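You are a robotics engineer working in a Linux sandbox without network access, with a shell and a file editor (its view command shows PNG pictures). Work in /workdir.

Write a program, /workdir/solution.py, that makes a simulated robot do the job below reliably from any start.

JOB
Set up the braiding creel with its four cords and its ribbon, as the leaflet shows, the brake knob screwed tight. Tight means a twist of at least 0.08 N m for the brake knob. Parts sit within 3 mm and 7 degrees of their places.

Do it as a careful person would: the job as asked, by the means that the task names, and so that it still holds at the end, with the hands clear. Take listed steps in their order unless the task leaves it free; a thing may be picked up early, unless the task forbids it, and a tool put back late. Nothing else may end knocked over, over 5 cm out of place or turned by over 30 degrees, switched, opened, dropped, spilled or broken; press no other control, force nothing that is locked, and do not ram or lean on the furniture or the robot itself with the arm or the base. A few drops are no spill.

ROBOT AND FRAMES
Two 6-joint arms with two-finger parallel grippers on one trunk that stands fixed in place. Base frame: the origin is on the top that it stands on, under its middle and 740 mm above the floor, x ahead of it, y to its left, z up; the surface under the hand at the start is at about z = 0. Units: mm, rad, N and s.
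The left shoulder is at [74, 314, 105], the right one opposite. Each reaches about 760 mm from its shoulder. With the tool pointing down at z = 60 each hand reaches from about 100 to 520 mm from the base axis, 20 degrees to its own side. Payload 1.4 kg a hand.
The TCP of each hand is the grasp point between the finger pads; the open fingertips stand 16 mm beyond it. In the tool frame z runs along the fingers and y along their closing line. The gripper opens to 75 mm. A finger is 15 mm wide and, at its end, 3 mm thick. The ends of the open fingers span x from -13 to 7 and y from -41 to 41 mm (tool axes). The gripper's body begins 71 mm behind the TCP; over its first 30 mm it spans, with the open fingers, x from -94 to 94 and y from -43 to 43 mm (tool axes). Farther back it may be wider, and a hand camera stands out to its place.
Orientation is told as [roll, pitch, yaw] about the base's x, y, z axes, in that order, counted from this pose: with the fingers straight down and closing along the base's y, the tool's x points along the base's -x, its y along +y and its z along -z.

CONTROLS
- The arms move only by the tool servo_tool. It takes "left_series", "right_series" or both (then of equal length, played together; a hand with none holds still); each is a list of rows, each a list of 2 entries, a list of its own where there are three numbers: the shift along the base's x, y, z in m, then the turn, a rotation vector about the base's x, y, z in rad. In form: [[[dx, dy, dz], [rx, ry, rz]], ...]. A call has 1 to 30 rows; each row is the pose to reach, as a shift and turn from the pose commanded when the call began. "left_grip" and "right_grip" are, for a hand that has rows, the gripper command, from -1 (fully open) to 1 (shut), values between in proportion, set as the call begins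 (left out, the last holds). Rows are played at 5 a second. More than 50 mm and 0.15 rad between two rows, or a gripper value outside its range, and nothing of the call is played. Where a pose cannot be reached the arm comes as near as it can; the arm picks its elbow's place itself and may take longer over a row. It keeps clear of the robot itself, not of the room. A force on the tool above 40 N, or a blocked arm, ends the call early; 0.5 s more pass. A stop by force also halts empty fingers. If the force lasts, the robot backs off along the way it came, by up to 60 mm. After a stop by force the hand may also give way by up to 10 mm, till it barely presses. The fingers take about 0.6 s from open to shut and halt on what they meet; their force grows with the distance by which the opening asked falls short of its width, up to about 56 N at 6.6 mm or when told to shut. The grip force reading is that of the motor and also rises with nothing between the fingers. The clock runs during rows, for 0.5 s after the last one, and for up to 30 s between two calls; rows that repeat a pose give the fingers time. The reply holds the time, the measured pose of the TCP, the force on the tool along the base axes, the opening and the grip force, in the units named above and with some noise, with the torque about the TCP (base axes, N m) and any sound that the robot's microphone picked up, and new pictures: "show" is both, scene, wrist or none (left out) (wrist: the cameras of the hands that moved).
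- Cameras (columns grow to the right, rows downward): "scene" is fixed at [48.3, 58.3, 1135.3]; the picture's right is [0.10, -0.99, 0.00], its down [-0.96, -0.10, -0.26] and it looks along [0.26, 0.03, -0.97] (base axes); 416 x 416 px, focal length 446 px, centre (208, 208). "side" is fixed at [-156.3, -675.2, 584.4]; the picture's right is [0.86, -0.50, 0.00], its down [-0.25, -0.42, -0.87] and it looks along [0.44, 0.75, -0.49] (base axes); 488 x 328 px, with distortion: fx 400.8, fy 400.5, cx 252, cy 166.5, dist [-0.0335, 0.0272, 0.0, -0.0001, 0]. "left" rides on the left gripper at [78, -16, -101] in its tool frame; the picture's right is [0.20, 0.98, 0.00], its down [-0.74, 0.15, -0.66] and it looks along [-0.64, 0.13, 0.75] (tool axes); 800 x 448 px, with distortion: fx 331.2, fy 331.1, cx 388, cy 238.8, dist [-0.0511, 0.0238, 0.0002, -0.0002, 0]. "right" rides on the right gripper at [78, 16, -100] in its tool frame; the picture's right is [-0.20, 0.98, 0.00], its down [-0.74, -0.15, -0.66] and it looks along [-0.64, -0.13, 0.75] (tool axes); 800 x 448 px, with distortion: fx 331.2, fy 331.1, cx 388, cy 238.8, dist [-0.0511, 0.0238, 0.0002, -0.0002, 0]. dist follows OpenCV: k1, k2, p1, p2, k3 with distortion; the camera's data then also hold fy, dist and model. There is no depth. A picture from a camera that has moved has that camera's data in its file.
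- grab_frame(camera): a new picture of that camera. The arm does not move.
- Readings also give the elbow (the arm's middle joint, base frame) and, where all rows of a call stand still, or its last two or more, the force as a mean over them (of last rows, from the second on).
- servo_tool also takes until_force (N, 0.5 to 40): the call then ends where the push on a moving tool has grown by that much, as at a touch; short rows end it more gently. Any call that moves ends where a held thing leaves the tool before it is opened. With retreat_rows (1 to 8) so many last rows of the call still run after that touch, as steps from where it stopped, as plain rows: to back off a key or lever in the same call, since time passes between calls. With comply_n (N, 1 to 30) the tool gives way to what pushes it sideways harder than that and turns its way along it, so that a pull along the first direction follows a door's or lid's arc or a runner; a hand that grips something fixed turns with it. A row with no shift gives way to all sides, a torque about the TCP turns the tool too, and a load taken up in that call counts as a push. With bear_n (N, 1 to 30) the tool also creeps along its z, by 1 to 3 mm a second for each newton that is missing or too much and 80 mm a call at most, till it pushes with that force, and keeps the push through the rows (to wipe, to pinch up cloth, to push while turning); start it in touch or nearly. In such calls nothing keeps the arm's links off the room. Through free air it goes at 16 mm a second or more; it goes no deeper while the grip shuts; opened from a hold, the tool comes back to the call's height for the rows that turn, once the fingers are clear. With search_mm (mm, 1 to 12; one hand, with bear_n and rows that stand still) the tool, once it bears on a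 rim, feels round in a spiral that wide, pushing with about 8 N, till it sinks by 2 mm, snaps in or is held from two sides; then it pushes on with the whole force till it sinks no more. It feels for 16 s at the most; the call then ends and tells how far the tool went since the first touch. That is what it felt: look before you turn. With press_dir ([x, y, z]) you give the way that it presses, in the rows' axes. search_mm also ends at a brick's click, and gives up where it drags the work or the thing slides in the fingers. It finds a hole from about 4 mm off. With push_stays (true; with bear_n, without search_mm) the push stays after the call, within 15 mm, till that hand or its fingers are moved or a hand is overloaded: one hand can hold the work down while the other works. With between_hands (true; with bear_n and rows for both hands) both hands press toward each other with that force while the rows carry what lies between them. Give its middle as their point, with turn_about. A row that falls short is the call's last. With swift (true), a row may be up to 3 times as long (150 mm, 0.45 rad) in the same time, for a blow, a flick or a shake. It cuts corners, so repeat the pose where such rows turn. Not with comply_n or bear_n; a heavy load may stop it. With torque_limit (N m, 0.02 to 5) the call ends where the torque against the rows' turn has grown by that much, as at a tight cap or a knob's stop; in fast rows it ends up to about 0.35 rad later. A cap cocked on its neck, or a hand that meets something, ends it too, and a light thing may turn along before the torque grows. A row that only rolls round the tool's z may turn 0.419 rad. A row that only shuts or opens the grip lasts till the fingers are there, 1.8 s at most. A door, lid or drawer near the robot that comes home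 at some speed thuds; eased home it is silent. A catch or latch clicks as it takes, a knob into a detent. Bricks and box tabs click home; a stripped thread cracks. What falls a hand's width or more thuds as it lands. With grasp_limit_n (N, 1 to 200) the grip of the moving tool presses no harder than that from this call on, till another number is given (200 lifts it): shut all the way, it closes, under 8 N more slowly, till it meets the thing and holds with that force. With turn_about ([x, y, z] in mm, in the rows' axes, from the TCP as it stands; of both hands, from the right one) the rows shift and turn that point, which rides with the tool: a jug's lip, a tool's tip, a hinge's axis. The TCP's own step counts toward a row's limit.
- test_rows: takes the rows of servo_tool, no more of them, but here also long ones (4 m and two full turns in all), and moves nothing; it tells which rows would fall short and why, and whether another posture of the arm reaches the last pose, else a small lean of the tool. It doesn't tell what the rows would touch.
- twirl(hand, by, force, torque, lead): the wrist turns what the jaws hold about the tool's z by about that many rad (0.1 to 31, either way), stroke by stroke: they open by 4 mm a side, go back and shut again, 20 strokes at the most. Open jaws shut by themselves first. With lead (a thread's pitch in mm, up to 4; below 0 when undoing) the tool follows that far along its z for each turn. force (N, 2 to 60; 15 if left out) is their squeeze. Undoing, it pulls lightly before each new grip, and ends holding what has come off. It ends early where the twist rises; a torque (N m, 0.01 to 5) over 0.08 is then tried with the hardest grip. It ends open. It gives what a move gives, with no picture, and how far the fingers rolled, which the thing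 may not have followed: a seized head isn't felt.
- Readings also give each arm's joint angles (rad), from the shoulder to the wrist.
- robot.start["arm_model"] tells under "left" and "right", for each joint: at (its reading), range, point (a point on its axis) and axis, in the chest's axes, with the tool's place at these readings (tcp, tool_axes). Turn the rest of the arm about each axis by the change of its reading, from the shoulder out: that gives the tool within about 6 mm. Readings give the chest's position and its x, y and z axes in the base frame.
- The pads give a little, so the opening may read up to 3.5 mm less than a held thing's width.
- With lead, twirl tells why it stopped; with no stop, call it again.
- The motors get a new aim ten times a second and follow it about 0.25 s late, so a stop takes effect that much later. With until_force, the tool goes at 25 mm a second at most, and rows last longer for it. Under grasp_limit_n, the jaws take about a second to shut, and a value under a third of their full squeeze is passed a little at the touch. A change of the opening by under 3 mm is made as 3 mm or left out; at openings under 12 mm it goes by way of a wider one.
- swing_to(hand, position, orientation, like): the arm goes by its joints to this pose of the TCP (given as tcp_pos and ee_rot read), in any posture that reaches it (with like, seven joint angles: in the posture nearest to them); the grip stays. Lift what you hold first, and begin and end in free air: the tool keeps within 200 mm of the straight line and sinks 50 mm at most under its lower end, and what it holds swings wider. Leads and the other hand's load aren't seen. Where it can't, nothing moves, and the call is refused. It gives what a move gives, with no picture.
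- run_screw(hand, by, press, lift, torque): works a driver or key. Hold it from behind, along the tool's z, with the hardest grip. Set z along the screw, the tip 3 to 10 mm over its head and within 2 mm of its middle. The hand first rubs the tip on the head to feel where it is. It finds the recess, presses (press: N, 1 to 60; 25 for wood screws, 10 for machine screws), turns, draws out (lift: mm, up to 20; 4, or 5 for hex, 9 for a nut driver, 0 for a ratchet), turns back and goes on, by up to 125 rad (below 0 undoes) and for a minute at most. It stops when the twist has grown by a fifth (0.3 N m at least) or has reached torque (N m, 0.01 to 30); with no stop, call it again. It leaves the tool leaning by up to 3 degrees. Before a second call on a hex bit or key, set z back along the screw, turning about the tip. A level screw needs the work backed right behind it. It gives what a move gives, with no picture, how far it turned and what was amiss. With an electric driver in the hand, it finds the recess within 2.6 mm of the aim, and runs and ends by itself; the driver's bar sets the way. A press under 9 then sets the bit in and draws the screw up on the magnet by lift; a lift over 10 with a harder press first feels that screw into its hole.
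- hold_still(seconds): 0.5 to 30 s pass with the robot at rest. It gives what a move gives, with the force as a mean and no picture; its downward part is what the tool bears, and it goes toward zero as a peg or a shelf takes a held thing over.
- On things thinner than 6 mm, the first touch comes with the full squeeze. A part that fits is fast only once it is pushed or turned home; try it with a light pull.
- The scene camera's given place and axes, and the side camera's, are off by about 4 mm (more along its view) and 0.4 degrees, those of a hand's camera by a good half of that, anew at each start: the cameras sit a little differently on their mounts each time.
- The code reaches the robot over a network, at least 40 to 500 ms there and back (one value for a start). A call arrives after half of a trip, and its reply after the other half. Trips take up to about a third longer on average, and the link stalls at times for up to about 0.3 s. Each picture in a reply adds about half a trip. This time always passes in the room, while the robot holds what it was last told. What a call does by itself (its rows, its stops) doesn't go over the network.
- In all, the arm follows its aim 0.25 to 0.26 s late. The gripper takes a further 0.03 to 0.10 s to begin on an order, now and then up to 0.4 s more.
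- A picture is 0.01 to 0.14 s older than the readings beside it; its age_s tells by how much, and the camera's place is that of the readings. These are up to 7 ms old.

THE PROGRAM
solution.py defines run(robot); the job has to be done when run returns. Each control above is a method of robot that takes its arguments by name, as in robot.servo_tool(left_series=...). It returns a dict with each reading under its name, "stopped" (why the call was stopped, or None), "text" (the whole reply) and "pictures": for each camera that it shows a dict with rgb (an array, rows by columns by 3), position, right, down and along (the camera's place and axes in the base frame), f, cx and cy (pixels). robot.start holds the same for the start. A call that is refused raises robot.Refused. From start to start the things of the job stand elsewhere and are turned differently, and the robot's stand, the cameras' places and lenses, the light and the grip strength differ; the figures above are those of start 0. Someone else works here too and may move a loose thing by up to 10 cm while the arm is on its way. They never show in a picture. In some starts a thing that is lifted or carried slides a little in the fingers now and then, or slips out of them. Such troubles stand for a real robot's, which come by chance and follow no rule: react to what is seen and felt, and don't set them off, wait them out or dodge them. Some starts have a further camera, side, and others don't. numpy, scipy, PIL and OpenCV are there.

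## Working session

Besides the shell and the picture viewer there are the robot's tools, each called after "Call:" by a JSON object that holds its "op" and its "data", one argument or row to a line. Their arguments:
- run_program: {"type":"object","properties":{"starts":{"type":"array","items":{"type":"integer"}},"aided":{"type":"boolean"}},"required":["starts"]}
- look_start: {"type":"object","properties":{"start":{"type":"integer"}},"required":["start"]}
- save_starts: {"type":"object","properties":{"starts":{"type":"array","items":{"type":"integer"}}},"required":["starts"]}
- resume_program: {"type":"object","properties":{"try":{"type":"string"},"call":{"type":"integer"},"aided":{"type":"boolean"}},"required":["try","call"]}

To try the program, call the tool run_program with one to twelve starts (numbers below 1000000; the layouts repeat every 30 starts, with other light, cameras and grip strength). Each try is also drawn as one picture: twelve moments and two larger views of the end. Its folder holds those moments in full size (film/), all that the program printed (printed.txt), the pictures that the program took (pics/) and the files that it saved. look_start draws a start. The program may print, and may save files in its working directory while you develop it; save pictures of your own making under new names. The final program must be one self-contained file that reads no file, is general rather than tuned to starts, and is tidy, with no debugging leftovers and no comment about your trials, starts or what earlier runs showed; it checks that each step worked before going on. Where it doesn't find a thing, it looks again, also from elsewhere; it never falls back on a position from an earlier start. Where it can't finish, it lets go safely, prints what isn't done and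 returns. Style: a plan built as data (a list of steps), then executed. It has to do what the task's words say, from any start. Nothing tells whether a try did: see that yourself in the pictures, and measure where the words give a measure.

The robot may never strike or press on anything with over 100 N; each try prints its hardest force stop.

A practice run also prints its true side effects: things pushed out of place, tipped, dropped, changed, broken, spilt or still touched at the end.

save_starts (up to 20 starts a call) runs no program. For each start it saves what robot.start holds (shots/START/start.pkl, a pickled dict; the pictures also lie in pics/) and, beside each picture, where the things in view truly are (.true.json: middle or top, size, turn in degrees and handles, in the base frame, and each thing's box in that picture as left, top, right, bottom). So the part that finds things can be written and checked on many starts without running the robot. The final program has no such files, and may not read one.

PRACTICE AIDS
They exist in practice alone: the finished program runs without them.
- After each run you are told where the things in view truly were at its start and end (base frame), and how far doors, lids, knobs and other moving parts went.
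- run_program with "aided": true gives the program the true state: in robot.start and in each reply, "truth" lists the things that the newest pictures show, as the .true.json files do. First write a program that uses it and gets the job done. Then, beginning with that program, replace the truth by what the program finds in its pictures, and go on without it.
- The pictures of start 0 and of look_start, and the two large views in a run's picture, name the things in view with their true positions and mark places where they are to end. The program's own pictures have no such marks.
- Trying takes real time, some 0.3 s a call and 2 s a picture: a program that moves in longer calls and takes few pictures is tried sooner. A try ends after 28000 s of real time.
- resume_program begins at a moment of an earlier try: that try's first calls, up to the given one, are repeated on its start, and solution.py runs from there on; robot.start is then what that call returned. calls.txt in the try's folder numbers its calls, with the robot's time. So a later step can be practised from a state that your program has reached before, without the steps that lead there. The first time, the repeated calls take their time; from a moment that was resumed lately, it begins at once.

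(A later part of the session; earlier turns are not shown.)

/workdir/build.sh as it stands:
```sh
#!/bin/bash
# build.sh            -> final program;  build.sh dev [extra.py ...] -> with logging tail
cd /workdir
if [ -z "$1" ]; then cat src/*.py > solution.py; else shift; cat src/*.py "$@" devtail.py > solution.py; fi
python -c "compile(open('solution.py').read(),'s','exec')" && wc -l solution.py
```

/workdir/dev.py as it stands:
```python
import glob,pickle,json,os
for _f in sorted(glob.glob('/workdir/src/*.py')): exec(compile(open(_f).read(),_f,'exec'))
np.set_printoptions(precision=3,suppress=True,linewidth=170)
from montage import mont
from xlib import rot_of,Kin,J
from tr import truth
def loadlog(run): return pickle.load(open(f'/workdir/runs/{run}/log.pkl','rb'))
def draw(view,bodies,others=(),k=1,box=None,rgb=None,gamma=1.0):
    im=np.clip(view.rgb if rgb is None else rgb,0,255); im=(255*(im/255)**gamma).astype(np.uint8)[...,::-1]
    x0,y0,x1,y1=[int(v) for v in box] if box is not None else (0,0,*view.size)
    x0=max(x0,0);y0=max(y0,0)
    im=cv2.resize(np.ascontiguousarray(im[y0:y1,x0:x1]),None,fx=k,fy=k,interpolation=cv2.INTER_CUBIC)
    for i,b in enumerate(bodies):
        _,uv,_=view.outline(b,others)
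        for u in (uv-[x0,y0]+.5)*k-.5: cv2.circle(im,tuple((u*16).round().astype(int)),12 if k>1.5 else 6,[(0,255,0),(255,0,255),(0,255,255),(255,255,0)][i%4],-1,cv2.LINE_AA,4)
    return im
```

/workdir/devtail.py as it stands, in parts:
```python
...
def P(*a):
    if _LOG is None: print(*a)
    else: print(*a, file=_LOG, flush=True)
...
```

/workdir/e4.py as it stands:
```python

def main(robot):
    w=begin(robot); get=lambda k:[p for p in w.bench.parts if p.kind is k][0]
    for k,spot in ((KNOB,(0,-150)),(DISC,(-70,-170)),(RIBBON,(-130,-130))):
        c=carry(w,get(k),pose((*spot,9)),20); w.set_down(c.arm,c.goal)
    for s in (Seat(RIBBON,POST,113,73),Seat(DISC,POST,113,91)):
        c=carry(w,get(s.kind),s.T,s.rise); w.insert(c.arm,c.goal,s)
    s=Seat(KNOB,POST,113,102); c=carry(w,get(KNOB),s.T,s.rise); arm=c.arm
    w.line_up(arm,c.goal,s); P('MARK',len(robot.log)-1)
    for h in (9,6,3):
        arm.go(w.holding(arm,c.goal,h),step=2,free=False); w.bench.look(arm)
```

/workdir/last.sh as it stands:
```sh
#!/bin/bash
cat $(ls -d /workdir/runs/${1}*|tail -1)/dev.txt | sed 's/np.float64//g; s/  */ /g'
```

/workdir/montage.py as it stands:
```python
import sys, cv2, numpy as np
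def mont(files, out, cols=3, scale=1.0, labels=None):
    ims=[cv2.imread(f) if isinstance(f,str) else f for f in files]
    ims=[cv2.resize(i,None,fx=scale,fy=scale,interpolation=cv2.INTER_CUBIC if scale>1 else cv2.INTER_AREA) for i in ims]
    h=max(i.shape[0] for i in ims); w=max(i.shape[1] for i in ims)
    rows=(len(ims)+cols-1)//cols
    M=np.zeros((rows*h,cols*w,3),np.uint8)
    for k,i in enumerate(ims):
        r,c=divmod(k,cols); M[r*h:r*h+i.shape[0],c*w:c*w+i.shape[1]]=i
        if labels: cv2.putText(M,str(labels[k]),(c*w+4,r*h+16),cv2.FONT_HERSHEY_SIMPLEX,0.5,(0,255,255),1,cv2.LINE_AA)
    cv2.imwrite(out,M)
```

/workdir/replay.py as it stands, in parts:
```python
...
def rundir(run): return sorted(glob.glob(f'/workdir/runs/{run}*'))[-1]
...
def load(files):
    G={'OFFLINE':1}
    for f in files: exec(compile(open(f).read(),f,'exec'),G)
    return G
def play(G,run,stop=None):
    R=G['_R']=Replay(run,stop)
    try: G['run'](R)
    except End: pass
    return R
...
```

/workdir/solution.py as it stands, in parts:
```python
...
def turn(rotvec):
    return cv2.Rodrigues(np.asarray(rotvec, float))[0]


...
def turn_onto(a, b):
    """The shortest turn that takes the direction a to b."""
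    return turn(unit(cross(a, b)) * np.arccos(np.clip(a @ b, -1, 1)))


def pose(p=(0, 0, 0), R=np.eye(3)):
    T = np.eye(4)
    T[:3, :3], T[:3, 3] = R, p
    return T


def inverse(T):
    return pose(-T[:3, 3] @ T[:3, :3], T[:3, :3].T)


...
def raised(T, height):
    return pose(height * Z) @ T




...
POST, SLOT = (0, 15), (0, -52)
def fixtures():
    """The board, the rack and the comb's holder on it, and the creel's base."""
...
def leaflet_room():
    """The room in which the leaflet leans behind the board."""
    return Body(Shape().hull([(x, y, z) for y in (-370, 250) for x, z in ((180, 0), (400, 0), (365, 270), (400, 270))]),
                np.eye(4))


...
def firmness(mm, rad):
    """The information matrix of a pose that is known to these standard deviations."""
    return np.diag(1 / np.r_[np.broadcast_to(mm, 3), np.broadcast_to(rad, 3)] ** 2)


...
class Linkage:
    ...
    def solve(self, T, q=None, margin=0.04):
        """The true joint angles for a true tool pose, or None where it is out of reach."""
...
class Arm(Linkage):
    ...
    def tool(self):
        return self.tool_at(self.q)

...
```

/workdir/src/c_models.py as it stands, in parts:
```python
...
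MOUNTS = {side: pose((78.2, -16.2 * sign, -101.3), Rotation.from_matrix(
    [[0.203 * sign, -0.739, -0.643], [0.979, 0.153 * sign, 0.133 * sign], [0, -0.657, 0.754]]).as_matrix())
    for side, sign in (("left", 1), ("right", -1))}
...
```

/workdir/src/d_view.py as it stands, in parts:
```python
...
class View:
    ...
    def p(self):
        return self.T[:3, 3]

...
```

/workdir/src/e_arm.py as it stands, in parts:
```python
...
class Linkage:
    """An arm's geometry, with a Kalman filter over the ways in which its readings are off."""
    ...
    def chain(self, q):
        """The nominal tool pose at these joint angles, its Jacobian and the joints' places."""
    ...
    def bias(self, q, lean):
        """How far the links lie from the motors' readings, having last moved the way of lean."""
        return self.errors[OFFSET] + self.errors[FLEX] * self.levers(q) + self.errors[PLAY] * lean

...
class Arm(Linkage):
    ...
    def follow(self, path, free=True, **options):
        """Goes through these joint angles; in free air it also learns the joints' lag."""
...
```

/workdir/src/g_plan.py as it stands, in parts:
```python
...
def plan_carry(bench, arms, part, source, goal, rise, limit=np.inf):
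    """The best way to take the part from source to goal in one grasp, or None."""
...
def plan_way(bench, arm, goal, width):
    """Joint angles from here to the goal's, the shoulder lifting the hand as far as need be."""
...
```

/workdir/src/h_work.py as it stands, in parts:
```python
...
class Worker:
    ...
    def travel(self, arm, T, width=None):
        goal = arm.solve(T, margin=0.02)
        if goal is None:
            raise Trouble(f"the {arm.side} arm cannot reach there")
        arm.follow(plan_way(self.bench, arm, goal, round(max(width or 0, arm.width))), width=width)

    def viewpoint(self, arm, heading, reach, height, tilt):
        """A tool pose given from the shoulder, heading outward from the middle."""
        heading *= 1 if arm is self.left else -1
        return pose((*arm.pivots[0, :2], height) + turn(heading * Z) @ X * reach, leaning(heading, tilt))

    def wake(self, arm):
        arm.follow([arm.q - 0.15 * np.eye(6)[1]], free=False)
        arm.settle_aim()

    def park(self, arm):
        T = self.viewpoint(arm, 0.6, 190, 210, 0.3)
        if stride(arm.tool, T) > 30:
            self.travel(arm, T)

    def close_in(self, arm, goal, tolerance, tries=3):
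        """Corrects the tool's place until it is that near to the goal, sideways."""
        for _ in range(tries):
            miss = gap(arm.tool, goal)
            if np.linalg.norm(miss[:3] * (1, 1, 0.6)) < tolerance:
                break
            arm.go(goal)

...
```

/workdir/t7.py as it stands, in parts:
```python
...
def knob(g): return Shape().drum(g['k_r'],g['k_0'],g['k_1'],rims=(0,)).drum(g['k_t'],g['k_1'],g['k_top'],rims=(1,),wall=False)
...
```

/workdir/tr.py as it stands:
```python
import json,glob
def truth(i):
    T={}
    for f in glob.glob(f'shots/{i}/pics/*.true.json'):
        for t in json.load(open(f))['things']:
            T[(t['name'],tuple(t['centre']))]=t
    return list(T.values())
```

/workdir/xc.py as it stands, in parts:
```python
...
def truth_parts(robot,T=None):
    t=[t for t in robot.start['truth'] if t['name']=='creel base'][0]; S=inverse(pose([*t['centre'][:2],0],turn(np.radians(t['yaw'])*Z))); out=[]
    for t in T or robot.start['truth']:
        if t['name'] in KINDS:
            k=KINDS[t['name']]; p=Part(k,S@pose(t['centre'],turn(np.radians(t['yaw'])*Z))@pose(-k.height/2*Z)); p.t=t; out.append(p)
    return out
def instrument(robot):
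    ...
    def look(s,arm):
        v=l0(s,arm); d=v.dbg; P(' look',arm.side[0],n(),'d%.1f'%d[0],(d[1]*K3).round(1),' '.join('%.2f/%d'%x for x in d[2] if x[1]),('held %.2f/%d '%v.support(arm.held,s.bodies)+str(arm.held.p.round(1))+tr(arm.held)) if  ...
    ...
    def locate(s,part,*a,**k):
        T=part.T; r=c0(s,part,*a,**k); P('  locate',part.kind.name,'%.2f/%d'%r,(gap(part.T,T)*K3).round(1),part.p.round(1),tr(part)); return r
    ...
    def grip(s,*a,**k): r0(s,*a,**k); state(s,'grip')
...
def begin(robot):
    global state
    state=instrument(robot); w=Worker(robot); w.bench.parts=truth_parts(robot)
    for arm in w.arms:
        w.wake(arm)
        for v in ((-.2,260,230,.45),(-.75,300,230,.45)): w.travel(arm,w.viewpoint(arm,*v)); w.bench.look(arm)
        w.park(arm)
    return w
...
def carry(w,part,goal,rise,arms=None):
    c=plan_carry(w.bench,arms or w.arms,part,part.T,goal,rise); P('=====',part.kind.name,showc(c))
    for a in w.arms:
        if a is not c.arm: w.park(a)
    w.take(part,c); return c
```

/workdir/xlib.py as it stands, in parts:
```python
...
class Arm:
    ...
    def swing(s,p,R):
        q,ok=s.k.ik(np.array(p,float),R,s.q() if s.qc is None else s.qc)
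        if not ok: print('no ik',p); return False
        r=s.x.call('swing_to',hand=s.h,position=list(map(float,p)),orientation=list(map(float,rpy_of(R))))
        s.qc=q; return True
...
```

View /workdir/start0/pics/000_scene.png

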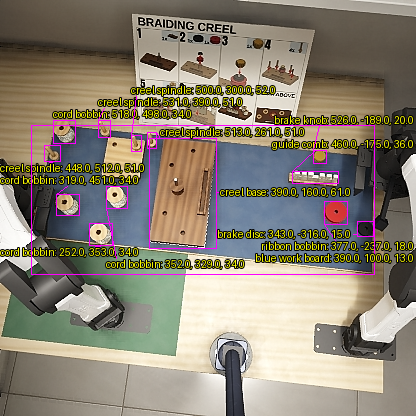

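View /workdir/start0/pics/000_side.png

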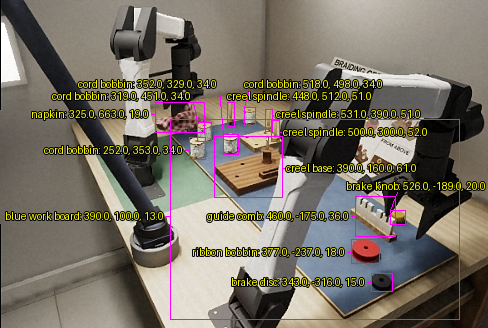

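```bash
cd /workdir && ls runs/015_start0 runs/015_start0/film runs/015_start0/pics; python - <<'E'
import pickle
L=pickle.load(open('runs/015_start0/log.pkl','rb'))
for i,l in enumerate(L):
    r=l[2]
    if isinstance(r,dict) and r.get('truth'):
        for t in r['truth']:
            if t['name']=='brake knob': print(i,r['time'],t['centre'],t['yaw'],t['tilt'])
print(L[0][2]['truth'][:3])
E
cat runs/015_start0/calls.txt | head -20
```

```text
runs/015_start0:
calls.txt
dev.txt
film
film.png
log.pkl
pics
printed.txt
solution.py

runs/015_start0/film:
00_0s.png
01_15s.png
02_23s.png
03_34s.png
04_40s.png
05_55s.png
06_62s.png
07_76s.png
08_82s.png
09_94s.png
10_100s.png
11_112s.png

runs/015_start0/pics:
000_left.json
000_left.png
000_right.json
000_right.png
000_scene.json
000_scene.png
000_side.json
000_side.png
005_left.json
005_left.png
007_left.json
007_left.png
013_right.json
013_right.png
016_right.json
016_right.png
020_right.json
020_right.png
025_right.json
025_right.png
029_right.json
029_right.png
033_right.json
033_right.png
038_right.json
038_right.png
041_right.json
041_right.png
043_right.json
043_right.png
048_right.json
048_right.png
052_right.json
052_right.png
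057_right.json
057_right.png
060_right.json
060_right.png
064_right.json
064_right.png
068_right.json
068_right.png
072_right.json
072_right.png
077_right.json
077_right.png
0 0.0 [526.0, -189.0, 20.0] 92.0 0
1 2.0 [526.0, -189.0, 20.0] 92.0 0
2 2.9 [526.0, -189.0, 20.0] 92.0 0
3 6.2 [526.0, -189.0, 20.0] 92.0 0
4 7.0 [526.0, -189.0, 20.0] 92.0 0
5 9.9 [526.0, -189.0, 20.0] 92.0 0
6 10.8 [526.0, -189.0, 20.0] 92.0 0
7 15.2 [526.0, -189.0, 20.0] 92.0 0
8 16.4 [526.0, -189.0, 20.0] 92.0 0
9 17.2 [526.0, -189.0, 20.0] 92.0 0
10 19.2 [526.0, -189.0, 20.0] 92.0 0
11 20.0 [526.0, -189.0, 20.0] 92.0 0
12 22.8 [526.0, -189.0, 20.0] 92.0 0
13 23.6 [526.0, -189.0, 20.0] 92.0 0
14 28.2 [526.0, -189.0, 20.0] 92.0 0
15 33.0 [526.0, -189.0, 20.0] 92.0 0
16 33.8 [526.0, -189.0, 20.0] 92.0 0
17 34.9 [526.0, -189.0, 20.0] 92.0 0
18 36.0 [526.0, -189.0, 20.0] 92.0 0
19 37.6 [526.0, -189.0, 20.0] 92.0 0
20 38.4 [526.0, -189.0, 20.0] 92.0 0
21 39.5 [526.0, -189.0, 20.0] 92.0 0
22 41.9 [526.0, -189.0, 20.0] 92.0 0
23 42.7 [526.0, -189.0, 20.0] 92.0 0
24 44.2 [523.0, -190.0, 31.0] 92.0 1
25 48.7 [383.0, 13.0, 33.0] 120.0 1
26 49.5 [383.0, 13.0, 33.0] 120.0 1
27 51.4 [389.0, 10.0, 20.0] 120.0 1
28 53.2 [389.0, 10.0, 20.0] 120.0 0
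29 55.0 [389.0, 10.0, 20.0] 120.0 0
30 55.8 [389.0, 10.0, 20.0] 120.0 0
31 62.1 [389.0, 10.0, 20.0] 120.0 0
32 62.9 [389.0, 10.0, 20.0] 120.0 0
33 64.6 [389.0, 10.0, 20.0] 120.0 0
34 65.4 [389.0, 10.0, 20.0] 120.0 0
35 66.5 [389.0, 10.0, 20.0] 120.0 0
36 67.5 [389.0, 10.0, 20.0] 120.0 0
37 70.1 [389.0, 10.0, 20.0] 120.0 0
38 70.9 [389.0, 10.0, 20.0] 120.0 0
39 72.4 [389.0, 10.0, 20.0] 120.0 0
40 76.4 [389.0, 10.0, 20.0] 120.0 0
41 77.2 [389.0, 10.0, 20.0] 120.0 0
42 79.6 [389.0, 10.0, 20.0] 120.0 0
43 81.8 [389.0, 10.0, 20.0] 120.0 0
44 83.6 [389.0, 10.0, 20.0] 120.0 0
45 84.4 [389.0, 10.0, 20.0] 120.0 0
46 88.7 [449.0, 34.0, 20.0] 117.0 0
47 89.5 [449.0, 34.0, 20.0] 117.0 0
48 90.7 [449.0, 34.0, 20.0] 117.0 0
49 91.6 [449.0, 34.0, 20.0] 117.0 0
50 93.2 [449.0, 34.0, 20.0] 117.0 0
51 94.0 [449.0, 34.0, 20.0] 117.0 0
52 95.2 [449.0, 34.0, 20.0] 117.0 0
53 97.8 [449.0, 34.0, 20.0] 117.0 0
54 98.6 [449.0, 34.0, 20.0] 117.0 0
55 100.1 [449.0, 34.0, 20.0] 117.0 0
56 104.5 [449.0, 34.0, 20.0] 117.0 0
57 105.3 [449.0, 34.0, 20.0] 117.0 0
58 107.5 [449.0, 34.0, 20.0] 117.0 0
59 109.3 [449.0, 34.0, 20.0] 117.0 0
60 111.1 [449.0, 34.0, 20.0] 117.0 0
61 111.9 [449.0, 34.0, 20.0] 117.0 0
[{'name': 'creel base', 'centre': [390.0, 160.0, 61.0], 'size': [280.0, 140.0, 104.0], 'yaw': 0.0, 'tilt': 0, 'foot_top_z': [9.0, 113.0]}, {'name': 'creel spindle', 'centre': [448.0, 512.0, 51.0], 'size': [24.0, 24.0, 84.0], 'yaw': -178.0, 'tilt': 0, 'foot_top_z': [9.0, 93.0]}, {'name': 'cord bobbin', 'centre': [518.0, 498.0, 34.0], 'size': [44.0, 44.0, 50.0], 'yaw': 35.0, 'tilt': 0, 'foot_top_z': [9.0, 59.0]}]
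1 2.0 s servo_tool
2 2.9 s swing_to
3 6.2 s servo_tool
4 7.0 s servo_tool
5 9.9 s servo_tool
6 10.8 s servo_tool
7 15.2 s servo_tool
8 16.4 s servo_tool
9 17.2 s swing_to
10 19.2 s servo_tool
11 20.0 s servo_tool
12 22.8 s servo_tool
13 23.6 s servo_tool
14 28.2 s servo_tool
15 33.0 s servo_tool
16 33.8 s servo_tool
17 34.9 s servo_tool
18 36.0 s servo_tool
19 37.6 s servo_tool
20 38.4 s servo_tool
```

```bash
cd /workdir && cat > t15.py <<'E'
from dev import *
s=pickle.load(open('shots/0/start.pkl','rb'))
for side in ('left','right'):
    L=Linkage(s,side,np.eye(4)); print(L.range.T, L.zero, L.axes, L.pivots,sep='\n')
for j2,j3,j4 in ((-.3,1.6,1.3),(-.2,1.5,1.3),(0,1.3,1.3),(-.4,1.9,1.2),(0,1.5,1.3),(-.5,1.8,1.3),(-.2,1.2,1.35),(-.6,1.6,1.35),(0.2,1.0,1.35),(-.3,1.4,1.35)):
    T=L.chain(np.array([0,j2,j3,j4,np.pi/2,0]))[0]; C=T@MOUNTS['right']
    print(j2,j3,j4,'tcp',(T[:3,3]-[*L.pivots[0,:2],0]).round(),'tilt',round(np.degrees(np.pi-j2-j3-j4)),'cam',(C[:3,3]-[*L.pivots[0,:2],0]).round(),C[:3,2].round(2))
E
python t15.py
```

```text
[[-2.583 -1.536  0.035 -1.536  0.035 -2.059]
 [ 3.019  2.059  3.054  1.536  3.107  2.059]]
[-0.778  0.087  1.756  1.31   1.582 -0.765]
[[ 0.     0.    -1.   ]
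 [-0.701  0.713  0.   ]
 [-0.701  0.713  0.   ]
 [-0.701  0.713  0.   ]
 [ 0.713  0.701 -0.012]
 [ 0.016  0.     1.   ]]
[[ 60.  300.   64.2]
 [ 74.3 314.  105.1]
 [ 90.7 330.1 368.1]
 [270.3 507.  359.9]
 [297.8 534.1 285.4]
 [269.1 506.4 250.6]]
[[-2.583 -1.536  0.035 -1.536  0.035 -2.059]
 [ 3.019  2.059  3.054  1.536  3.107  2.059]]
[0.008 0.454 1.256 1.448 1.56  0.015]
[[ 0.     0.     1.   ]
 [-0.008  1.     0.   ]
 [-0.008  1.     0.   ]
 [-0.008  1.     0.   ]
 [-1.    -0.008  0.017]
 [-0.017  0.011 -1.   ]]
[[  60.  -300.    64.2]
 [  80.  -299.8  105.1]
 [ 195.7 -298.9  342.4]
 [ 446.7 -296.9  367.8]
 [ 485.  -296.6  293.2]
 [ 444.9 -296.6  258.5]]
-0.3 1.6 1.3 tcp [248.   0. 252.] tilt 31 cam [129.  16. 299.] [ 0.94 -0.13 -0.31]
-0.2 1.5 1.3 tcp [274.   0. 259.] tilt 31 cam [154.  16. 305.] [ 0.94 -0.13 -0.31]
0 1.3 1.3 tcp [326.   0. 264.] tilt 31 cam [207.  16. 310.] [ 0.94 -0.13 -0.31]
-0.4 1.9 1.2 tcp [220.   0. 189.] tilt 25 cam [106.  16. 248.] [ 0.9  -0.13 -0.41]
0 1.5 1.3 tcp [299.   0. 205.] tilt 20 cam [192.  16. 274.] [ 0.86 -0.13 -0.5 ]
-0.5 1.8 1.3 tcp [200.   0. 232.] tilt 31 cam [ 80.  16. 278.] [ 0.94 -0.13 -0.31]
-0.2 1.2 1.35 tcp [281.   0. 347.] tilt 45 cam [154.  16. 362.] [ 0.99 -0.13 -0.07]
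-0.6 1.6 1.35 tcp [185.   0. 306.] tilt 45 cam [ 58.  16. 321.] [ 0.99 -0.13 -0.07]
0.2 1.0 1.35 tcp [377.   0. 285.] tilt 34 cam [255.  16. 325.] [ 0.95 -0.13 -0.27]
-0.3 1.4 1.35 tcp [252.   0. 309.] tilt 40 cam [128.  16. 337.] [ 0.98 -0.13 -0.17]
```

```bash
cd /workdir && python - <<'E'
import re
s=open('src/h_work.py').read()
a=s.index('    def viewpoint'); b=s.index('    def wake')
s=s[:a]+'''    def swing(self, arm, heading, posture):
        """Goes to a posture of the shoulder, elbow and wrist; the heading counts outward from straight ahead."""
        q = np.array([-heading, *posture, np.pi / 2, 0])
        q += arm.bias(q, 0) * (0, 0, 0, 1, 0, 0)
        if np.abs(q - arm.q).max() > 0.08:
            arm.follow(plan_way(self.bench, arm, q, round(arm.width)))

'''+s[b:]
a=s.index('    def park'); b=s.index('    def close_in')
s=s[:a]+'''    def park(self, arm):
        self.swing(arm, 0.5, (-0.4, 1.8, 1.45))

'''+s[b:]
open('src/h_work.py','w').write(s)
s=open('xc.py').read()
s=s.replace("for v in ((-.2,260,230,.45),(-.75,300,230,.45)): w.travel(arm,w.viewpoint(arm,*v)); w.bench.look(arm)","for v in (-.2,-.75): w.swing(arm,v,(-.1,1.5,1.47)); w.bench.look(arm)")
open('xc.py','w').write(s)
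E
sed -i 's/(KNOB,(0,-150)),(DISC,(-70,-170)),(RIBBON,(-130,-130))/(RIBBON,(-130,-130)),(DISC,(-70,-170)),(KNOB,(0,-150))/' e4.py
cat >> e4.py <<'E'
E
python - <<'E'
s=open('/workdir/xc.py').read()
s=s.replace("    c=plan_carry(w.bench,arms","    t=[p for p in truth_parts(w.arms[0].robot,w.arms[0].robot.truth) if p.kind is part.kind]; t=min(t,key=lambda p:np.linalg.norm(p.p-part.p))\n    if np.linalg.norm(t.p-part.p)>12: P('MOVED'); part.T=t.T\n    c=plan_carry(w.bench,arms")
open('/workdir/xc.py','w').write(s)
E
./build.sh dev xc.py e4.py
```

```text
1141 solution.py
```

Call:
{"op": "run_program", "data": {
  "starts": [0],
  "aided": true
}}

```text
start 0: the program ran to its end; ended at 219 s after 133 calls; force stops 0; side effects: cr knob is still touched; picture: runs/016_start0/film.png
truly, at the start (base frame, mm): creel base middle [390.0, 160.0, 61.0], turned 0.0 degrees; creel spindle middle [448.0, 512.0, 51.0], turned -178.0 degrees; cord bobbin middle [518.0, 498.0, 34.0], turned 35.0 degrees; creel spindle middle [513.0, 261.0, 51.0], turned 5.0 degrees; cord bobbin middle [319.0, 451.0, 34.0], turned 63.0 degrees; creel spindle middle [531.0, 390.0, 51.0], turned 6.0 degrees; cord bobbin middle [252.0, 353.0, 34.0], turned -113.0 degrees; creel spindle middle [500.0, 300.0, 52.0], turned -90.0 degrees; cord bobbin middle [352.0, 329.0, 34.0], turned -115.0 degrees; ribbon bobbin middle [377.0, -237.0, 18.0], turned 137.0 degrees; brake disc middle [343.0, -316.0, 15.0], turned -96.0 degrees; guide comb middle [460.0, -175.0, 36.0], turned -90.0 degrees; brake knob middle [526.0, -189.0, 20.0], turned 92.0 degrees; napkin middle [325.0, 663.0, 19.0], its own corners [[330.0, 776.0, 1.0], [367.0, 684.0, 1.0], [285.0, 569.0, 1.0], [240.0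, 722.0, 1.0]], 33% lying open; blue work board middle [390.0, 100.0, 13.0], turned -90.0 degrees
truly, at the end (base frame, mm): creel base middle [390.0, 160.0, 61.0], turned 0.0 degrees; creel spindle middle [448.0, 512.0, 51.0], turned -178.0 degrees; cord bobbin middle [518.0, 498.0, 34.0], turned 35.0 degrees; creel spindle middle [513.0, 261.0, 51.0], turned 5.0 degrees; cord bobbin middle [319.0, 451.0, 34.0], turned 63.0 degrees; creel spindle middle [531.0, 390.0, 51.0], turned 6.0 degrees; cord bobbin middle [252.0, 353.0, 34.0], turned -113.0 degrees; creel spindle middle [500.0, 300.0, 52.0], turned -90.0 degrees; cord bobbin middle [352.0, 329.0, 34.0], turned -115.0 degrees; ribbon bobbin middle [390.0, 175.0, 82.0], turned -166.0 degrees; brake disc middle [390.0, 176.0, 97.0], turned -60.0 degrees; guide comb middle [460.0, -175.0, 36.0], turned -90.0 degrees; brake knob middle [390.0, 175.0, 120.0], turned 153.0 degrees; blue work board middle [390.0, 100.0, 13.0], turned -90.0 degrees; leaflet middle [674.0, 98.0, 133.0], turned -90.0 degrees
```

```bash
cd /workdir && ./last.sh | sed -n '/===== ribbon bobbin l/,$p' | cut -c1-200
```

```text
===== ribbon bobbin l t16 r9/6 c0.7
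 look l #63 d3.9 [-0.1 1.2 -0.4 4.2 1.8 0.7] 0.91/177 0.73/404 
 locate ribbon bobbin 0.95/251 [-3.6 0.3 0.1 -0.2 -1.2 0. ] [-133.9 -129.9 10. ] err [-0.9 0.1 1. ] tilt 0 yaw 164.0 z [9.0, 27.0]
 #64 miss [ 1.4 0.3 -3. 4.9 2.2 1.8] F [0.9, -2.3, 0.2] M [-0.02, 0.04, -0.03] w 72.0 0.1 
 #65 miss [-0.4 -1.4 1. -4.4 1.5 3.8] F [0.4, -0.4, 1.3] M [-0.01, 0.04, -0.03] w 72.0 0.1 
 look l #66 d1.2 [ 0.7 0.6 -0.3 1.7 -2.7 2.5] 0.96/162 0.69/380 
 locate ribbon bobbin 0.81/294 [-0.3 0. -0.1 -1.8 -1.4 2.9] [-134.2 -129.8 10. ] err [-1.2 0.2 1. ] tilt 0 yaw 164.0 z [9.0, 27.0]
 #67 miss [-0.9 -0.6 1.5 0.1 -0.5 -1.7] F [-0.3, -0.1, -0.1] M [-0.02, 0.03, 0.01] w 72.0 0.0 
 #68 miss [ 0.9 -0.1 0.1 -3.4 -1.2 1.8] F [-0.8, 0.1, 1.0] M [-0.01, 0.02, 0.01] w 72.0 0.0 
 #69 grip F [-1.3, 0.9, 2.0] M [0.01, -0.11, 0.02] w 54.8 26.7 
 look l #70 d1.7 [-1.1 -0.7 -0.1 -0.8 -1.3 -3.5] 0.96/183 0.68/394 
 locate ribbon bobbin 0.74/235 [-0.1 -0.5 -0.2 -1.1 -0.4 1.9] [-134.3 -130.4 9.8] err [-0.3 0.6 0.8] tilt 0 yaw 164.0 z [9.0, 27.0]
 #71 miss [ 0.5 -0.8 -1.6 4.8 3.1 0.8] F [0.5, -0.3, -1.4] M [0.0, 0.01, 0.02] w 54.8 26.3 [-133.8 -130.9 28.1]
 look l #73 d2.3 [ 0.4 1.3 -0.7 0.7 -3.1 5.2] 0.95/100 0.95/140 0.84/312 held 0.72/235 [ -0.1 19.7 126.2]err [-0.1 -0.3 -0.8] tilt 0 yaw -166.0 z [127.0, 145.0]
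 #74 miss [ 0.2 1.1 -0.3 4.3 2.3 4.2] F [0.6, 1.3, -0.4] M [-0.02, 0.03, 0.0] w 54.8 25.7 [ 0.2 16.2 120.7]
 #75 miss [-0.3 -0.2 -1.2 0.3 3.4 2.1] F [1.6, -0.6, 1.0] M [0.02, 0.01, 0.0] w 54.8 25.9 [ -0.4 14.9 114.8]
 look l #76 d1.6 [ 1.6 -0.2 -0.9 -2.3 -4.8 1.3] 0.92/100 0.94/142 0.88/295 held 0.69/235 [ 1.6 14.5 114.5]err [ 0.6 -0.5 -0.5] tilt 0 yaw -166.0 z [115.0, 133.0]
 #77 miss [ 0.5 1. -1.4 3. 3.8 1.3] F [1.0, -0.4, 0.2] M [-0.04, 0.0, -0.01] w 54.8 26.3 [ 0.4 16. 114.6]
 #78 miss [-0.2 -0.6 -1.3 -1. 4.7 -0.8] F [2.0, 0.2, -0.3] M [0.0, -0.03, 0.0] w 54.8 26.3 [ -0.2 14.4 114.7]
 #79 miss [ 0.2 0.8 -1.3 3. 1.6 1.5] F [0.7, 0.1, 0.0] M [0.0, -0.01, -0.01] w 54.8 26.5 [ 0.1 15.9 114.7]
 #80 miss [ 0.3 -0.8 -0.8 0.2 4.9 -0.7] F [2.1, -1.8, 1.2] M [0.04, 0.0, -0.01] w 54.8 25.8 [ 0.2 14.2 104.2]
 #81 miss [ 0.4 1. 0.4 2.4 -0.6 1.7] F [-0.2, 0.4, 0.2] M [-0.04, 0.02, -0.03] w 54.8 26.8 [ 0.5 16.1 71.9]
 #82 grip F [-0.1, -0.1, 0.7] M [-0.01, 0.03, -0.03] w 71.6 0.1 [-0.3 15.8 69.6]
 #83 miss [ 1.4 -0.7 0.2 0.1 1.1 -1.4] F [0.0, -0.4, -0.2] M [0.01, -0.01, 0.0] w 71.6 0.1 
 look l #84 d1.5 [-0.4 -0.4 -0.5 -2.7 0.3 0.1] 0.90/85 0.95/144 0.89/322 
 locate ribbon bobbin 0.80/242 [-0.1 -1.4 0.3 -0.9 0.1 0.1] [ 0.4 14.6 72.3] err [ 0.3 0.6 -0.7] tilt 0 yaw -166.0 z [73.0, 91.0]
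===== brake disc l t8 r5/5 c1.3
 look l #86 d2.1 [ 0.3 0.3 0.6 6.3 2. -6.2] 0.94/140 0.62/345 
 locate brake disc 0.69/115 [ 0.1 2.1 -0.2 0.1 0.2 -0.8] [ -71.9 -168.8 9.3] err [ 0.1 1.2 -0.2] tilt 0 yaw -90.0 z [9.0, 20.0]
 #87 miss [ 0. 1.1 -2.8 11.3 5.3 2.7] F [0.6, -0.8, -0.6] M [-0.01, 0.01, 0.02] w 53.6 0.0 
 #88 miss [-0.9 0. 1.2 -1.2 -2. 1.7] F [-0.3, 0.5, 0.2] M [0.07, 0.0, 0.0] w 53.6 0.1 
 look l #89 d1.2 [ 1.6 0.9 0.4 -1.2 -0.5 3.4] 0.89/120 0.60/309 
 locate brake disc 0.60/137 [ 0.2 -0.1 -0.2 0.1 -0.1 -0.7] [ -71.7 -168.9 9.1] err [ 0.3 1.1 -0.4] tilt 0 yaw -90.0 z [9.0, 20.0]
 #90 miss [ 0.9 0.5 2.4 -4.5 -5.5 1. ] F [0.8, -0.6, 1.0] M [0.01, 0.03, -0.01] w 53.6 0.0 
 #91 miss [ 0.6 -0.8 2.8 -3.5 -3.9 4.4] F [-1.1, 2.0, -0.9] M [-0.01, -0.03, 0.0] w 53.6 0.0 
 #92 miss [ 1.1 0.3 1.1 -3.8 -3.3 -0. ] F [0.4, -0.2, 0.6] M [0.02, 0.04, 0.03] w 53.6 0.0 
 #93 miss [ 0.6 -0.5 1.2 -4.8 -5.1 0.4] F [-1.4, 1.6, -0.4] M [-0.04, 0.03, -0.01] w 53.6 0.1 
 #94 grip F [-1.2, 1.5, 0.8] M [-0.02, -0.02, 0.0] w 37.0 27.7 
 look l #95 d0.9 [-0.3 0.2 -0.1 -0.7 1.4 2. ] 0.88/128 0.53/287 
 locate brake disc 0.53/91 [-0.1 0. -0. 0.1 -0. -0.5] [ -71.9 -168.8 9.1] err [ 0.2 1.2 -0.4] tilt 0 yaw -90.0 z [9.0, 20.0]
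 #96 miss [ 0.4 0.5 -2.8 4.8 4.9 2.2] F [0.3, 0.4, -1.3] M [-0.01, -0.04, 0.0] w 37.0 26.8 [ -71.4 -168.3 26.3]
 look l #98 d1.7 [-0.4 -0. -0.7 -3.3 -2.6 1.3] 0.95/100 0.96/135 0.92/310 held 0.56/91 [ 0.8 15.5 128.5]err [-0.3 0.5 -1. ] tilt 1 yaw -60.0 z [129.0, 141.0]
 #99 miss [ 0.6 -0.7 1.9 -2.4 -4.3 4.4] F [0.5, 0.9, 0.7] M [0.06, 0.01, 0.0] w 37.0 26.9 [ 0.7 14.2 123. ]
 #100 miss [ 1.2 -0.2 -0.2 0.5 -4.5 2.9] F [2.3, -0.7, 0.6] M [-0.01, -0.03, 0.02] w 37.0 27.3 [ 1.3 14.8 115.8]
 look l #101 d1.1 [-0.2 0.1 -0.7 -1.9 -2.2 1. ] 0.95/97 0.94/140 0.93/323 held 0.58/91 [ 0.8 15.1 114.3]err [-0.2 0.1 -1.2] tilt 0 yaw -60.0 z [115.0, 127.0]
 #102 miss [ 0.1 -0.9 1.5 -1.4 -3. 0.4] F [-1.8, 0.2, -0.8] M [-0.02, -0.02, -0.02] w 37.0 27.4 [ 0.2 14.1 117.5]
 #103 miss [ 0.4 0.2 -1. 2.3 0.4 -1.2] F [0.4, -0.5, 1.0] M [-0.01, 0.0, -0.01] w 37.0 27.1 [ 0.4 15.3 115. ]
 #104 miss [-0.1 -0.5 -1.8 1.8 3.5 -0.6] F [1.3, 0.0, 1.3] M [0.03, 0.01, -0.03] w 37.0 27.2 [ -0.1 14.5 103.1]
 #105 miss [-0.5 0.9 0.4 2.4 5.7 1.3] F [0.5, -1.0, 1.0] M [-0.02, 0.02, -0.02] w 37.0 26.8 [-0.6 15.9 89.9]
 #106 grip F [2.1, -0.8, 0.5] M [0.01, 0.03, -0.01] w 54.0 0.0 [ 0. 15.7 89. ]
 #107 miss [ 0.4 -0.9 0.8 0.1 -4.5 -2.1] F [-1.9, 1.4, -2.3] M [-0.04, -0.02, 0.01] w 54.0 0.1 
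 look l #108 d1.3 [ 0.2 0.1 -0. -0.7 -2.2 3.1] 0.94/89 0.95/137 0.94/327 
 locate brake disc 0.91/81 [ 1. -0.4 -1.1 -0.3 -2.5 -0.1] [ 0.4 15.6 88.9] err [ 0.4 0.6 -2.6] tilt 0 yaw -60.0 z [91.0, 102.0]
MOVED
===== brake knob l t8 r-4/5 c0.1
 look l #110 d1.8 [ 2. 1.5 -0. -2.2 1.3 -6.1] 0.94/76 0.66/302 
 locate brake knob 0.83/84 [ 1.4 1.2 0.1 -0.2 -0.2 0.1] [ 9.4 -140.8 9.6] err [1.4 1.2 0.1] tilt 0 yaw 121.0 z [9.0, 30.0]
 #111 miss [-3.4 4.1 -6. 14.4 17. 5.7] F [3.2, -1.0, 0.4] M [0.0, 0.03, 0.01] w 48.2 0.0 
 #112 miss [-0.7 0.7 -0.7 0.8 5.1 3.1] F [-0.4, 0.0, -0.5] M [-0.03, -0.05, -0.01] w 48.2 0.1 
 #113 miss [ 0.1 -0.5 1. -3.4 -5.9 2.1] F [0.5, 0.4, 0.5] M [-0.06, 0.06, 0.01] w 48.2 0.0 
 look l #114 d1.3 [-0.3 0.6 -0.3 -1.8 -1.4 0.8] 0.91/40 0.57/407 
 locate brake knob 0.84/99 [-1.2 0.3 0.1 -0.1 -0. 0.2] [ 8.2 -140.5 9.7] err [0.2 1.5 0.2] tilt 0 yaw 121.0 z [9.0, 30.0]
 #115 miss [ 0.9 -0.6 1.9 -5.8 -3.3 0. ] F [0.2, -1.0, 1.9] M [0.02, 0.0, 0.05] w 48.2 0.0 
 #116 miss [ 0.1 0.5 0.4 -1.6 -0.5 0.3] F [0.6, 0.9, 0.3] M [-0.04, 0.01, 0.04] w 48.2 0.0 
 #117 grip F [-1.5, 1.1, 1.7] M [-0.05, 0.04, -0.01] w 31.2 27.7 
 look l #118 d0.9 [ 0.2 0. -0.1 -0.1 -1.6 -0.3] 0.90/36 0.58/436 
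 locate brake knob 0.72/59 [ 0.3 0.3 -0. -0.1 0. -0. ] [ 8.4 -140.2 9.7] err [-0.6 1.8 0.2] tilt 0 yaw 121.0 z [9.0, 30.0]
 #119 miss [ 0.7 0.6 -1.5 2.9 6.3 2.1] F [0.1, 0.6, -2.0] M [-0.01, -0.02, -0.02] w 31.2 28.3 [ 8.9 -139.6 28.1]
 look l #121 d1.6 [-0.4 -0.4 -1.1 -0.3 -0.9 3.2] 0.95/99 0.95/137 0.91/328 held 0.65/59 [ -1. 16.3 120.5]err [-0.8 0.2 0. ] tilt 1 yaw 151.0 z [120.0, 142.0]
 #122 miss [ 0.7 0. -4.4 6. 11.5 3.7] F [1.2, -0.2, -0.6] M [0.05, 0.04, -0.02] w 31.2 28.3 [ 0.5 15.1 116.6]
 #123 miss [ 1.1 0.8 -2.9 8.3 13.3 -1.1] F [2.1, -0.3, -0.1] M [0.06, 0.03, 0.07] w 31.2 28.2 [ 0.8 15.9 113. ]
 look l #124 d1.0 [-0.1 0.1 -0.2 -0. -0.7 -0.2] 0.95/97 0.95/141 0.92/333 held 0.70/59 [ 0.8 16. 112.9]err [-1.1 -0.1 0.4] tilt 1 yaw 150.0 z [112.0, 134.0]
 #125 miss [ 0.6 0. -3.2 3.3 7.5 2.4] F [2.2, -1.2, 0.2] M [0.01, 0.02, -0.04] w 31.2 28.1 [ 0.5 15.1 112.7]
 #126 miss [ 0.7 0.8 -2.4 4.6 5.4 4.4] F [0.0, -0.3, -1.5] M [-0.03, -0.02, -0.01] w 31.2 28.5 [ 0.6 15.9 113.6]
 #127 miss [ 0.2 0.2 -2.5 2.7 6. 1.1] F [1.2, 0.3, -2.2] M [0.01, -0.01, 0.04] w 31.2 27.9 [ 0.1 15.2 113.5]
MARK 127
 #128 miss [-0.5 0.5 -0.7 2.5 4.7 2.1] F [0.8, -1.5, 1.4] M [0.16, 0.11, 0.0] w 31.2 27.3 [ -0.6 15.5 110.3]
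 look l #129 d0.8 [-0.2 -0.4 -0. -0.7 -0.5 0.6] 0.95/96 0.96/139 0.93/337 held 0.64/59 [ -0.6 15.1 110.2]err [-0.5 0.1 0.7] tilt 0 yaw 153.0 z [110.0, 131.0]
 #130 miss [-0.5 0.3 2. 0.8 -1.6 3.4] F [2.3, -1.3, 2.6] M [0.19, 0.11, -0.01] w 31.2 27.5 [ -0.5 15.4 110. ]
 look l #131 d0.7 [-0.1 -0.4 0.1 -0.3 -0.1 0.4] 0.95/98 0.96/140 0.93/338 held 0.62/59 [ -0.6 15.1 110.2]err [-0.6 0.1 0.7] tilt 0 yaw 153.0 z [110.0, 131.0]
 #132 miss [-0.6 0.1 4.6 -1.5 -1. 1.4] F [0.2, 0.0, 7.1] M [0.16, 0.06, 0.0] w 31.2 27.4 [ -0.6 15.1 109.6]
 look l #133 d0.7 [-0. -0.1 0.4 1.8 -0.8 -0.5] 0.95/98 0.96/140 0.93/337 held 0.64/59 [ -0.5 15.1 110.1]err [-0.5 0.1 0.6] tilt 0 yaw 153.0 z [110.0, 131.0]
cpu 10 s, 133 calls
```

View /workdir/runs/016_start0/film.png

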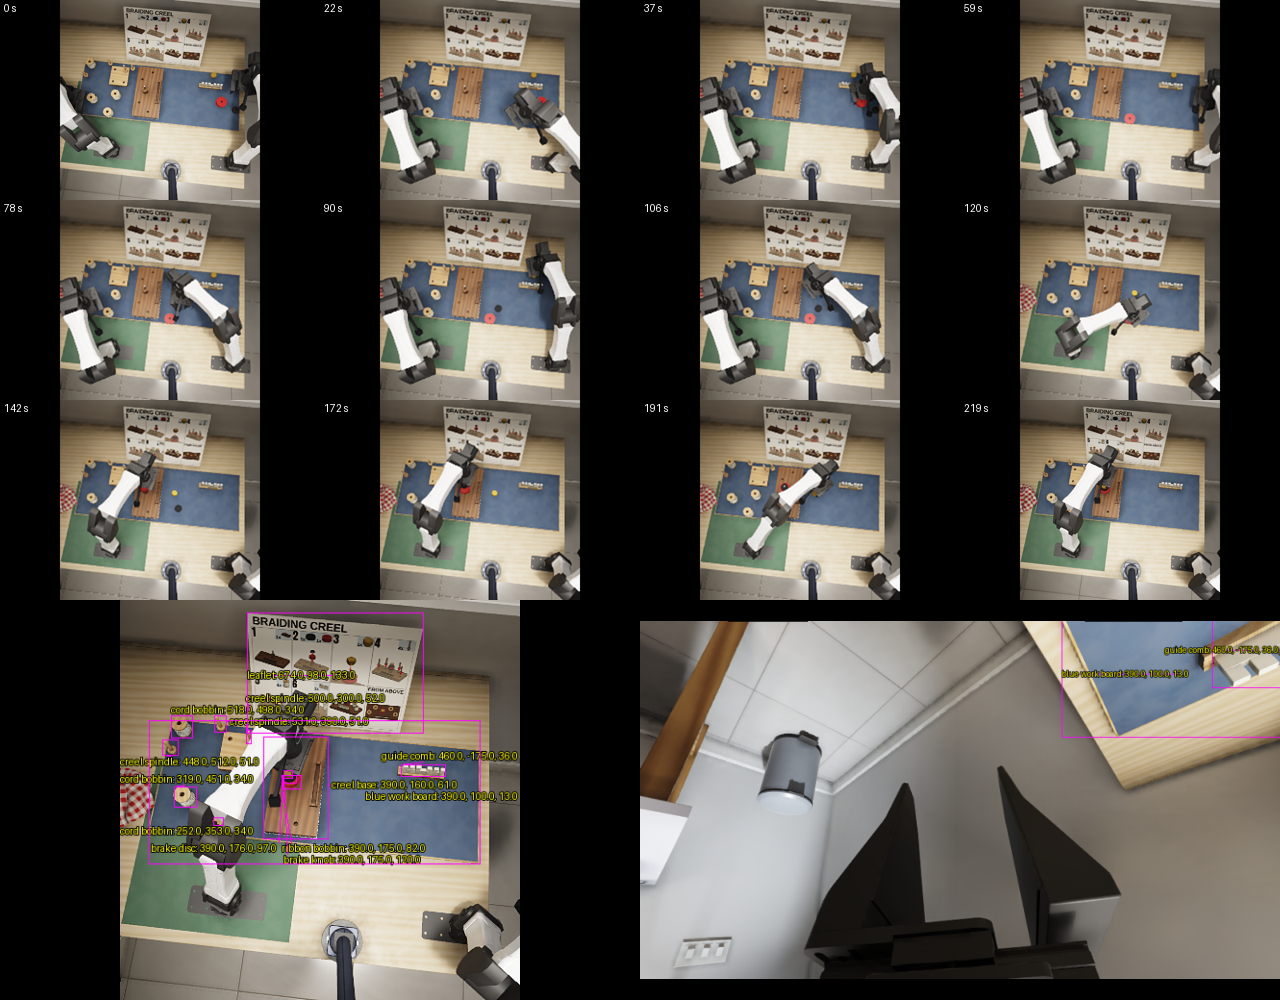

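```bash
cd /workdir && cat > mkstate.py <<'E'
# usage: mkstate.py RUN CALL  -> state.py (the Worker at that call, for resume_program)
import sys,types,pickle,io,base64,zlib,contextlib
from replay import *
run,N=sys.argv[1],int(sys.argv[2])
M=types.ModuleType('sol'); sys.modules['sol']=M; G=M.__dict__; G['OFFLINE']=1
exec(compile(open(rundir(run)+'/solution.py').read(),'solution.py','exec'),G)
W=G['Worker']; i0=W.__init__; keep=[]
def init(s,*a): keep.append(s); i0(s,*a)
W.__init__=init
with contextlib.redirect_stdout(io.StringIO()): R=play(G,run,N)
w=keep[0]
class Pk(pickle.Pickler):
    def persistent_id(s,o):
        if isinstance(o,G['Kind']): return ('kind',o.name)
        if isinstance(o,G['Proxy']): return ('robot',)
        if isinstance(o,G['View']): return ('none',)
        if isinstance(o,G['Shape']):
            for k in G.values():
                if isinstance(k,G['Kind']) and k.shape is o: return ('shape',k.name)
            return ('none',)
for a in w.arms: a.reply={k:v for k,v in a.reply.items() if k not in ('pictures','truth')}
f=io.BytesIO(); Pk(f).dump((w,R.start['truth']))
open('state.py','w').write('''
def restore(robot):
    import pickle,io,base64,zlib
    global state
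    K={k.name:k for k in globals().values() if isinstance(k,Kind)}
    class U(pickle.Unpickler):
        def find_class(s,m,n): return globals()[n] if m=='sol' else super().find_class(m,n)
        def persistent_load(s,p): return {'kind':lambda:K[p[1]],'shape':lambda:K[p[1]].shape,'robot':lambda:robot,'none':lambda:None}[p[0]]()
    w,t=U(io.BytesIO(zlib.decompress(base64.b64decode(%r)))).load()
    robot.start=dict(robot.start,truth=t)
    w.bench.fixtures,w.bench.leaflet=fixtures(),leaflet_room()
    state=instrument(robot)
    return w
'''%base64.b64encode(zlib.compress(f.getvalue())).decode())
print('state at',R.i-1,len(f.getvalue()))
E
python mkstate.py 016 133
cat > e5.py <<'E'

def main(robot):
    w=restore(robot); arm=w.left; knob=arm.held; bench=w.bench
    def about(T,a): return pose((*POST,0))@pose(R=turn(a*Z))@pose((-POST[0],-POST[1],0))@T
    def tinfo():
        t=[t for t in robot.truth if t['name']=='brake knob'][0]; return t['centre'],t['yaw'],t['tilt'],t['foot_top_z']
    def sweep(T,a0,a1,dz=0,**o):
        q=arm.q; path=[]; n=int(abs(a1-a0)/.1)+1
        for s in np.linspace(0,1,n+1)[1:]:
            q=arm.solve(raised(about(T,a0+s*(a1-a0)),dz*s),q,.02); path.append(q)
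        arm.follow(path,**o); state(arm,'sweep %.2f lag %s'%(a1,((arm.aim-arm.read)*1000).round())); P('      ',tinfo())
    mid=pose((*POST,109),knob.T[:3,:3]@np.eye(3)); mid[:3,:3]=turn_onto(knob.axis,Z)@knob.T[:3,:3]
    T=mid@inverse(arm.grasp); A=1.3; a=0; z=109
    for k in range(7):
        for b in np.linspace(a,-A,3)[1:]:
            sweep(T,a,b,free=False); a=b
        v=bench.look(arm)
        arm.grip(44); g=arm.grasp; arm.held=None; knob.T=arm.tool@g
        v=bench.look(arm); bench.locate(knob,[v],firmness((.5,.5,3),(.01,.01,.01)))
        z=knob.p[2]-.7; mid[2,3]=z; T=mid@inverse(g)
        sweep(T,a,A); a=A
        arm.grip(0); arm.held=knob
E
./build.sh dev xc.py state.py e5.py
```

```text
state at 132 35968
1165 solution.py
```

Call:
{"op": "resume_program", "data": {
  "try": "016_start0",
  "call": 133,
  "aided": true
}}

```text
start 0: the program ran to its end; ended at 353 s after 49 calls; force stops 0; side effects: cr knob is still touched; picture: runs/017_start0/film.png
truly, at the start (base frame, mm): creel base middle [390.0, 160.0, 61.0], turned 0.0 degrees; creel spindle middle [448.0, 512.0, 51.0], turned -178.0 degrees; cord bobbin middle [518.0, 498.0, 34.0], turned 35.0 degrees; creel spindle middle [513.0, 261.0, 51.0], turned 5.0 degrees; cord bobbin middle [319.0, 451.0, 34.0], turned 63.0 degrees; creel spindle middle [531.0, 390.0, 51.0], turned 6.0 degrees; cord bobbin middle [252.0, 353.0, 34.0], turned -113.0 degrees; creel spindle middle [500.0, 300.0, 52.0], turned -90.0 degrees; cord bobbin middle [352.0, 329.0, 34.0], turned -115.0 degrees; ribbon bobbin middle [377.0, -237.0, 18.0], turned 137.0 degrees; brake disc middle [343.0, -316.0, 15.0], turned -96.0 degrees; guide comb middle [460.0, -175.0, 36.0], turned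 -90.0 degrees; brake knob middle [526.0, -189.0, 20.0], turned 92.0 degrees; napkin middle [325.0, 663.0, 19.0], its own corners [[330.0, 776.0, 1.0], [367.0, 684.0, 1.0], [285.0, 569.0, 1.0], [240.0, 722.0, 1.0]], 33% lying open; blue work board middle [390.0, 100.0, 13.0], turned -90.0 degrees
truly, at the end (base frame, mm): creel base middle [390.0, 161.0, 61.0], turned 0.0 degrees; creel spindle middle [448.0, 512.0, 51.0], turned -178.0 degrees; cord bobbin middle [518.0, 498.0, 34.0], turned 35.0 degrees; creel spindle middle [513.0, 261.0, 51.0], turned 5.0 degrees; cord bobbin middle [319.0, 451.0, 34.0], turned 63.0 degrees; creel spindle middle [531.0, 390.0, 51.0], turned 6.0 degrees; cord bobbin middle [252.0, 353.0, 34.0], turned -113.0 degrees; creel spindle middle [500.0, 300.0, 52.0], turned -90.0 degrees; cord bobbin middle [352.0, 329.0, 34.0], turned -115.0 degrees; ribbon bobbin middle [390.0, 175.0, 82.0], turned -166.0 degrees; brake disc middle [390.0, 176.0, 97.0], turned -60.0 degrees; guide comb middle [460.0, -175.0, 36.0], turned -90.0 degrees; brake knob middle [390.0, 176.0, 117.0], turned -94.0 degrees; blue work board middle [390.0, 100.0, 13.0], turned -90.0 degrees; leaflet middle [674.0, 98.0, 133.0], turned -90.0 degrees
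```

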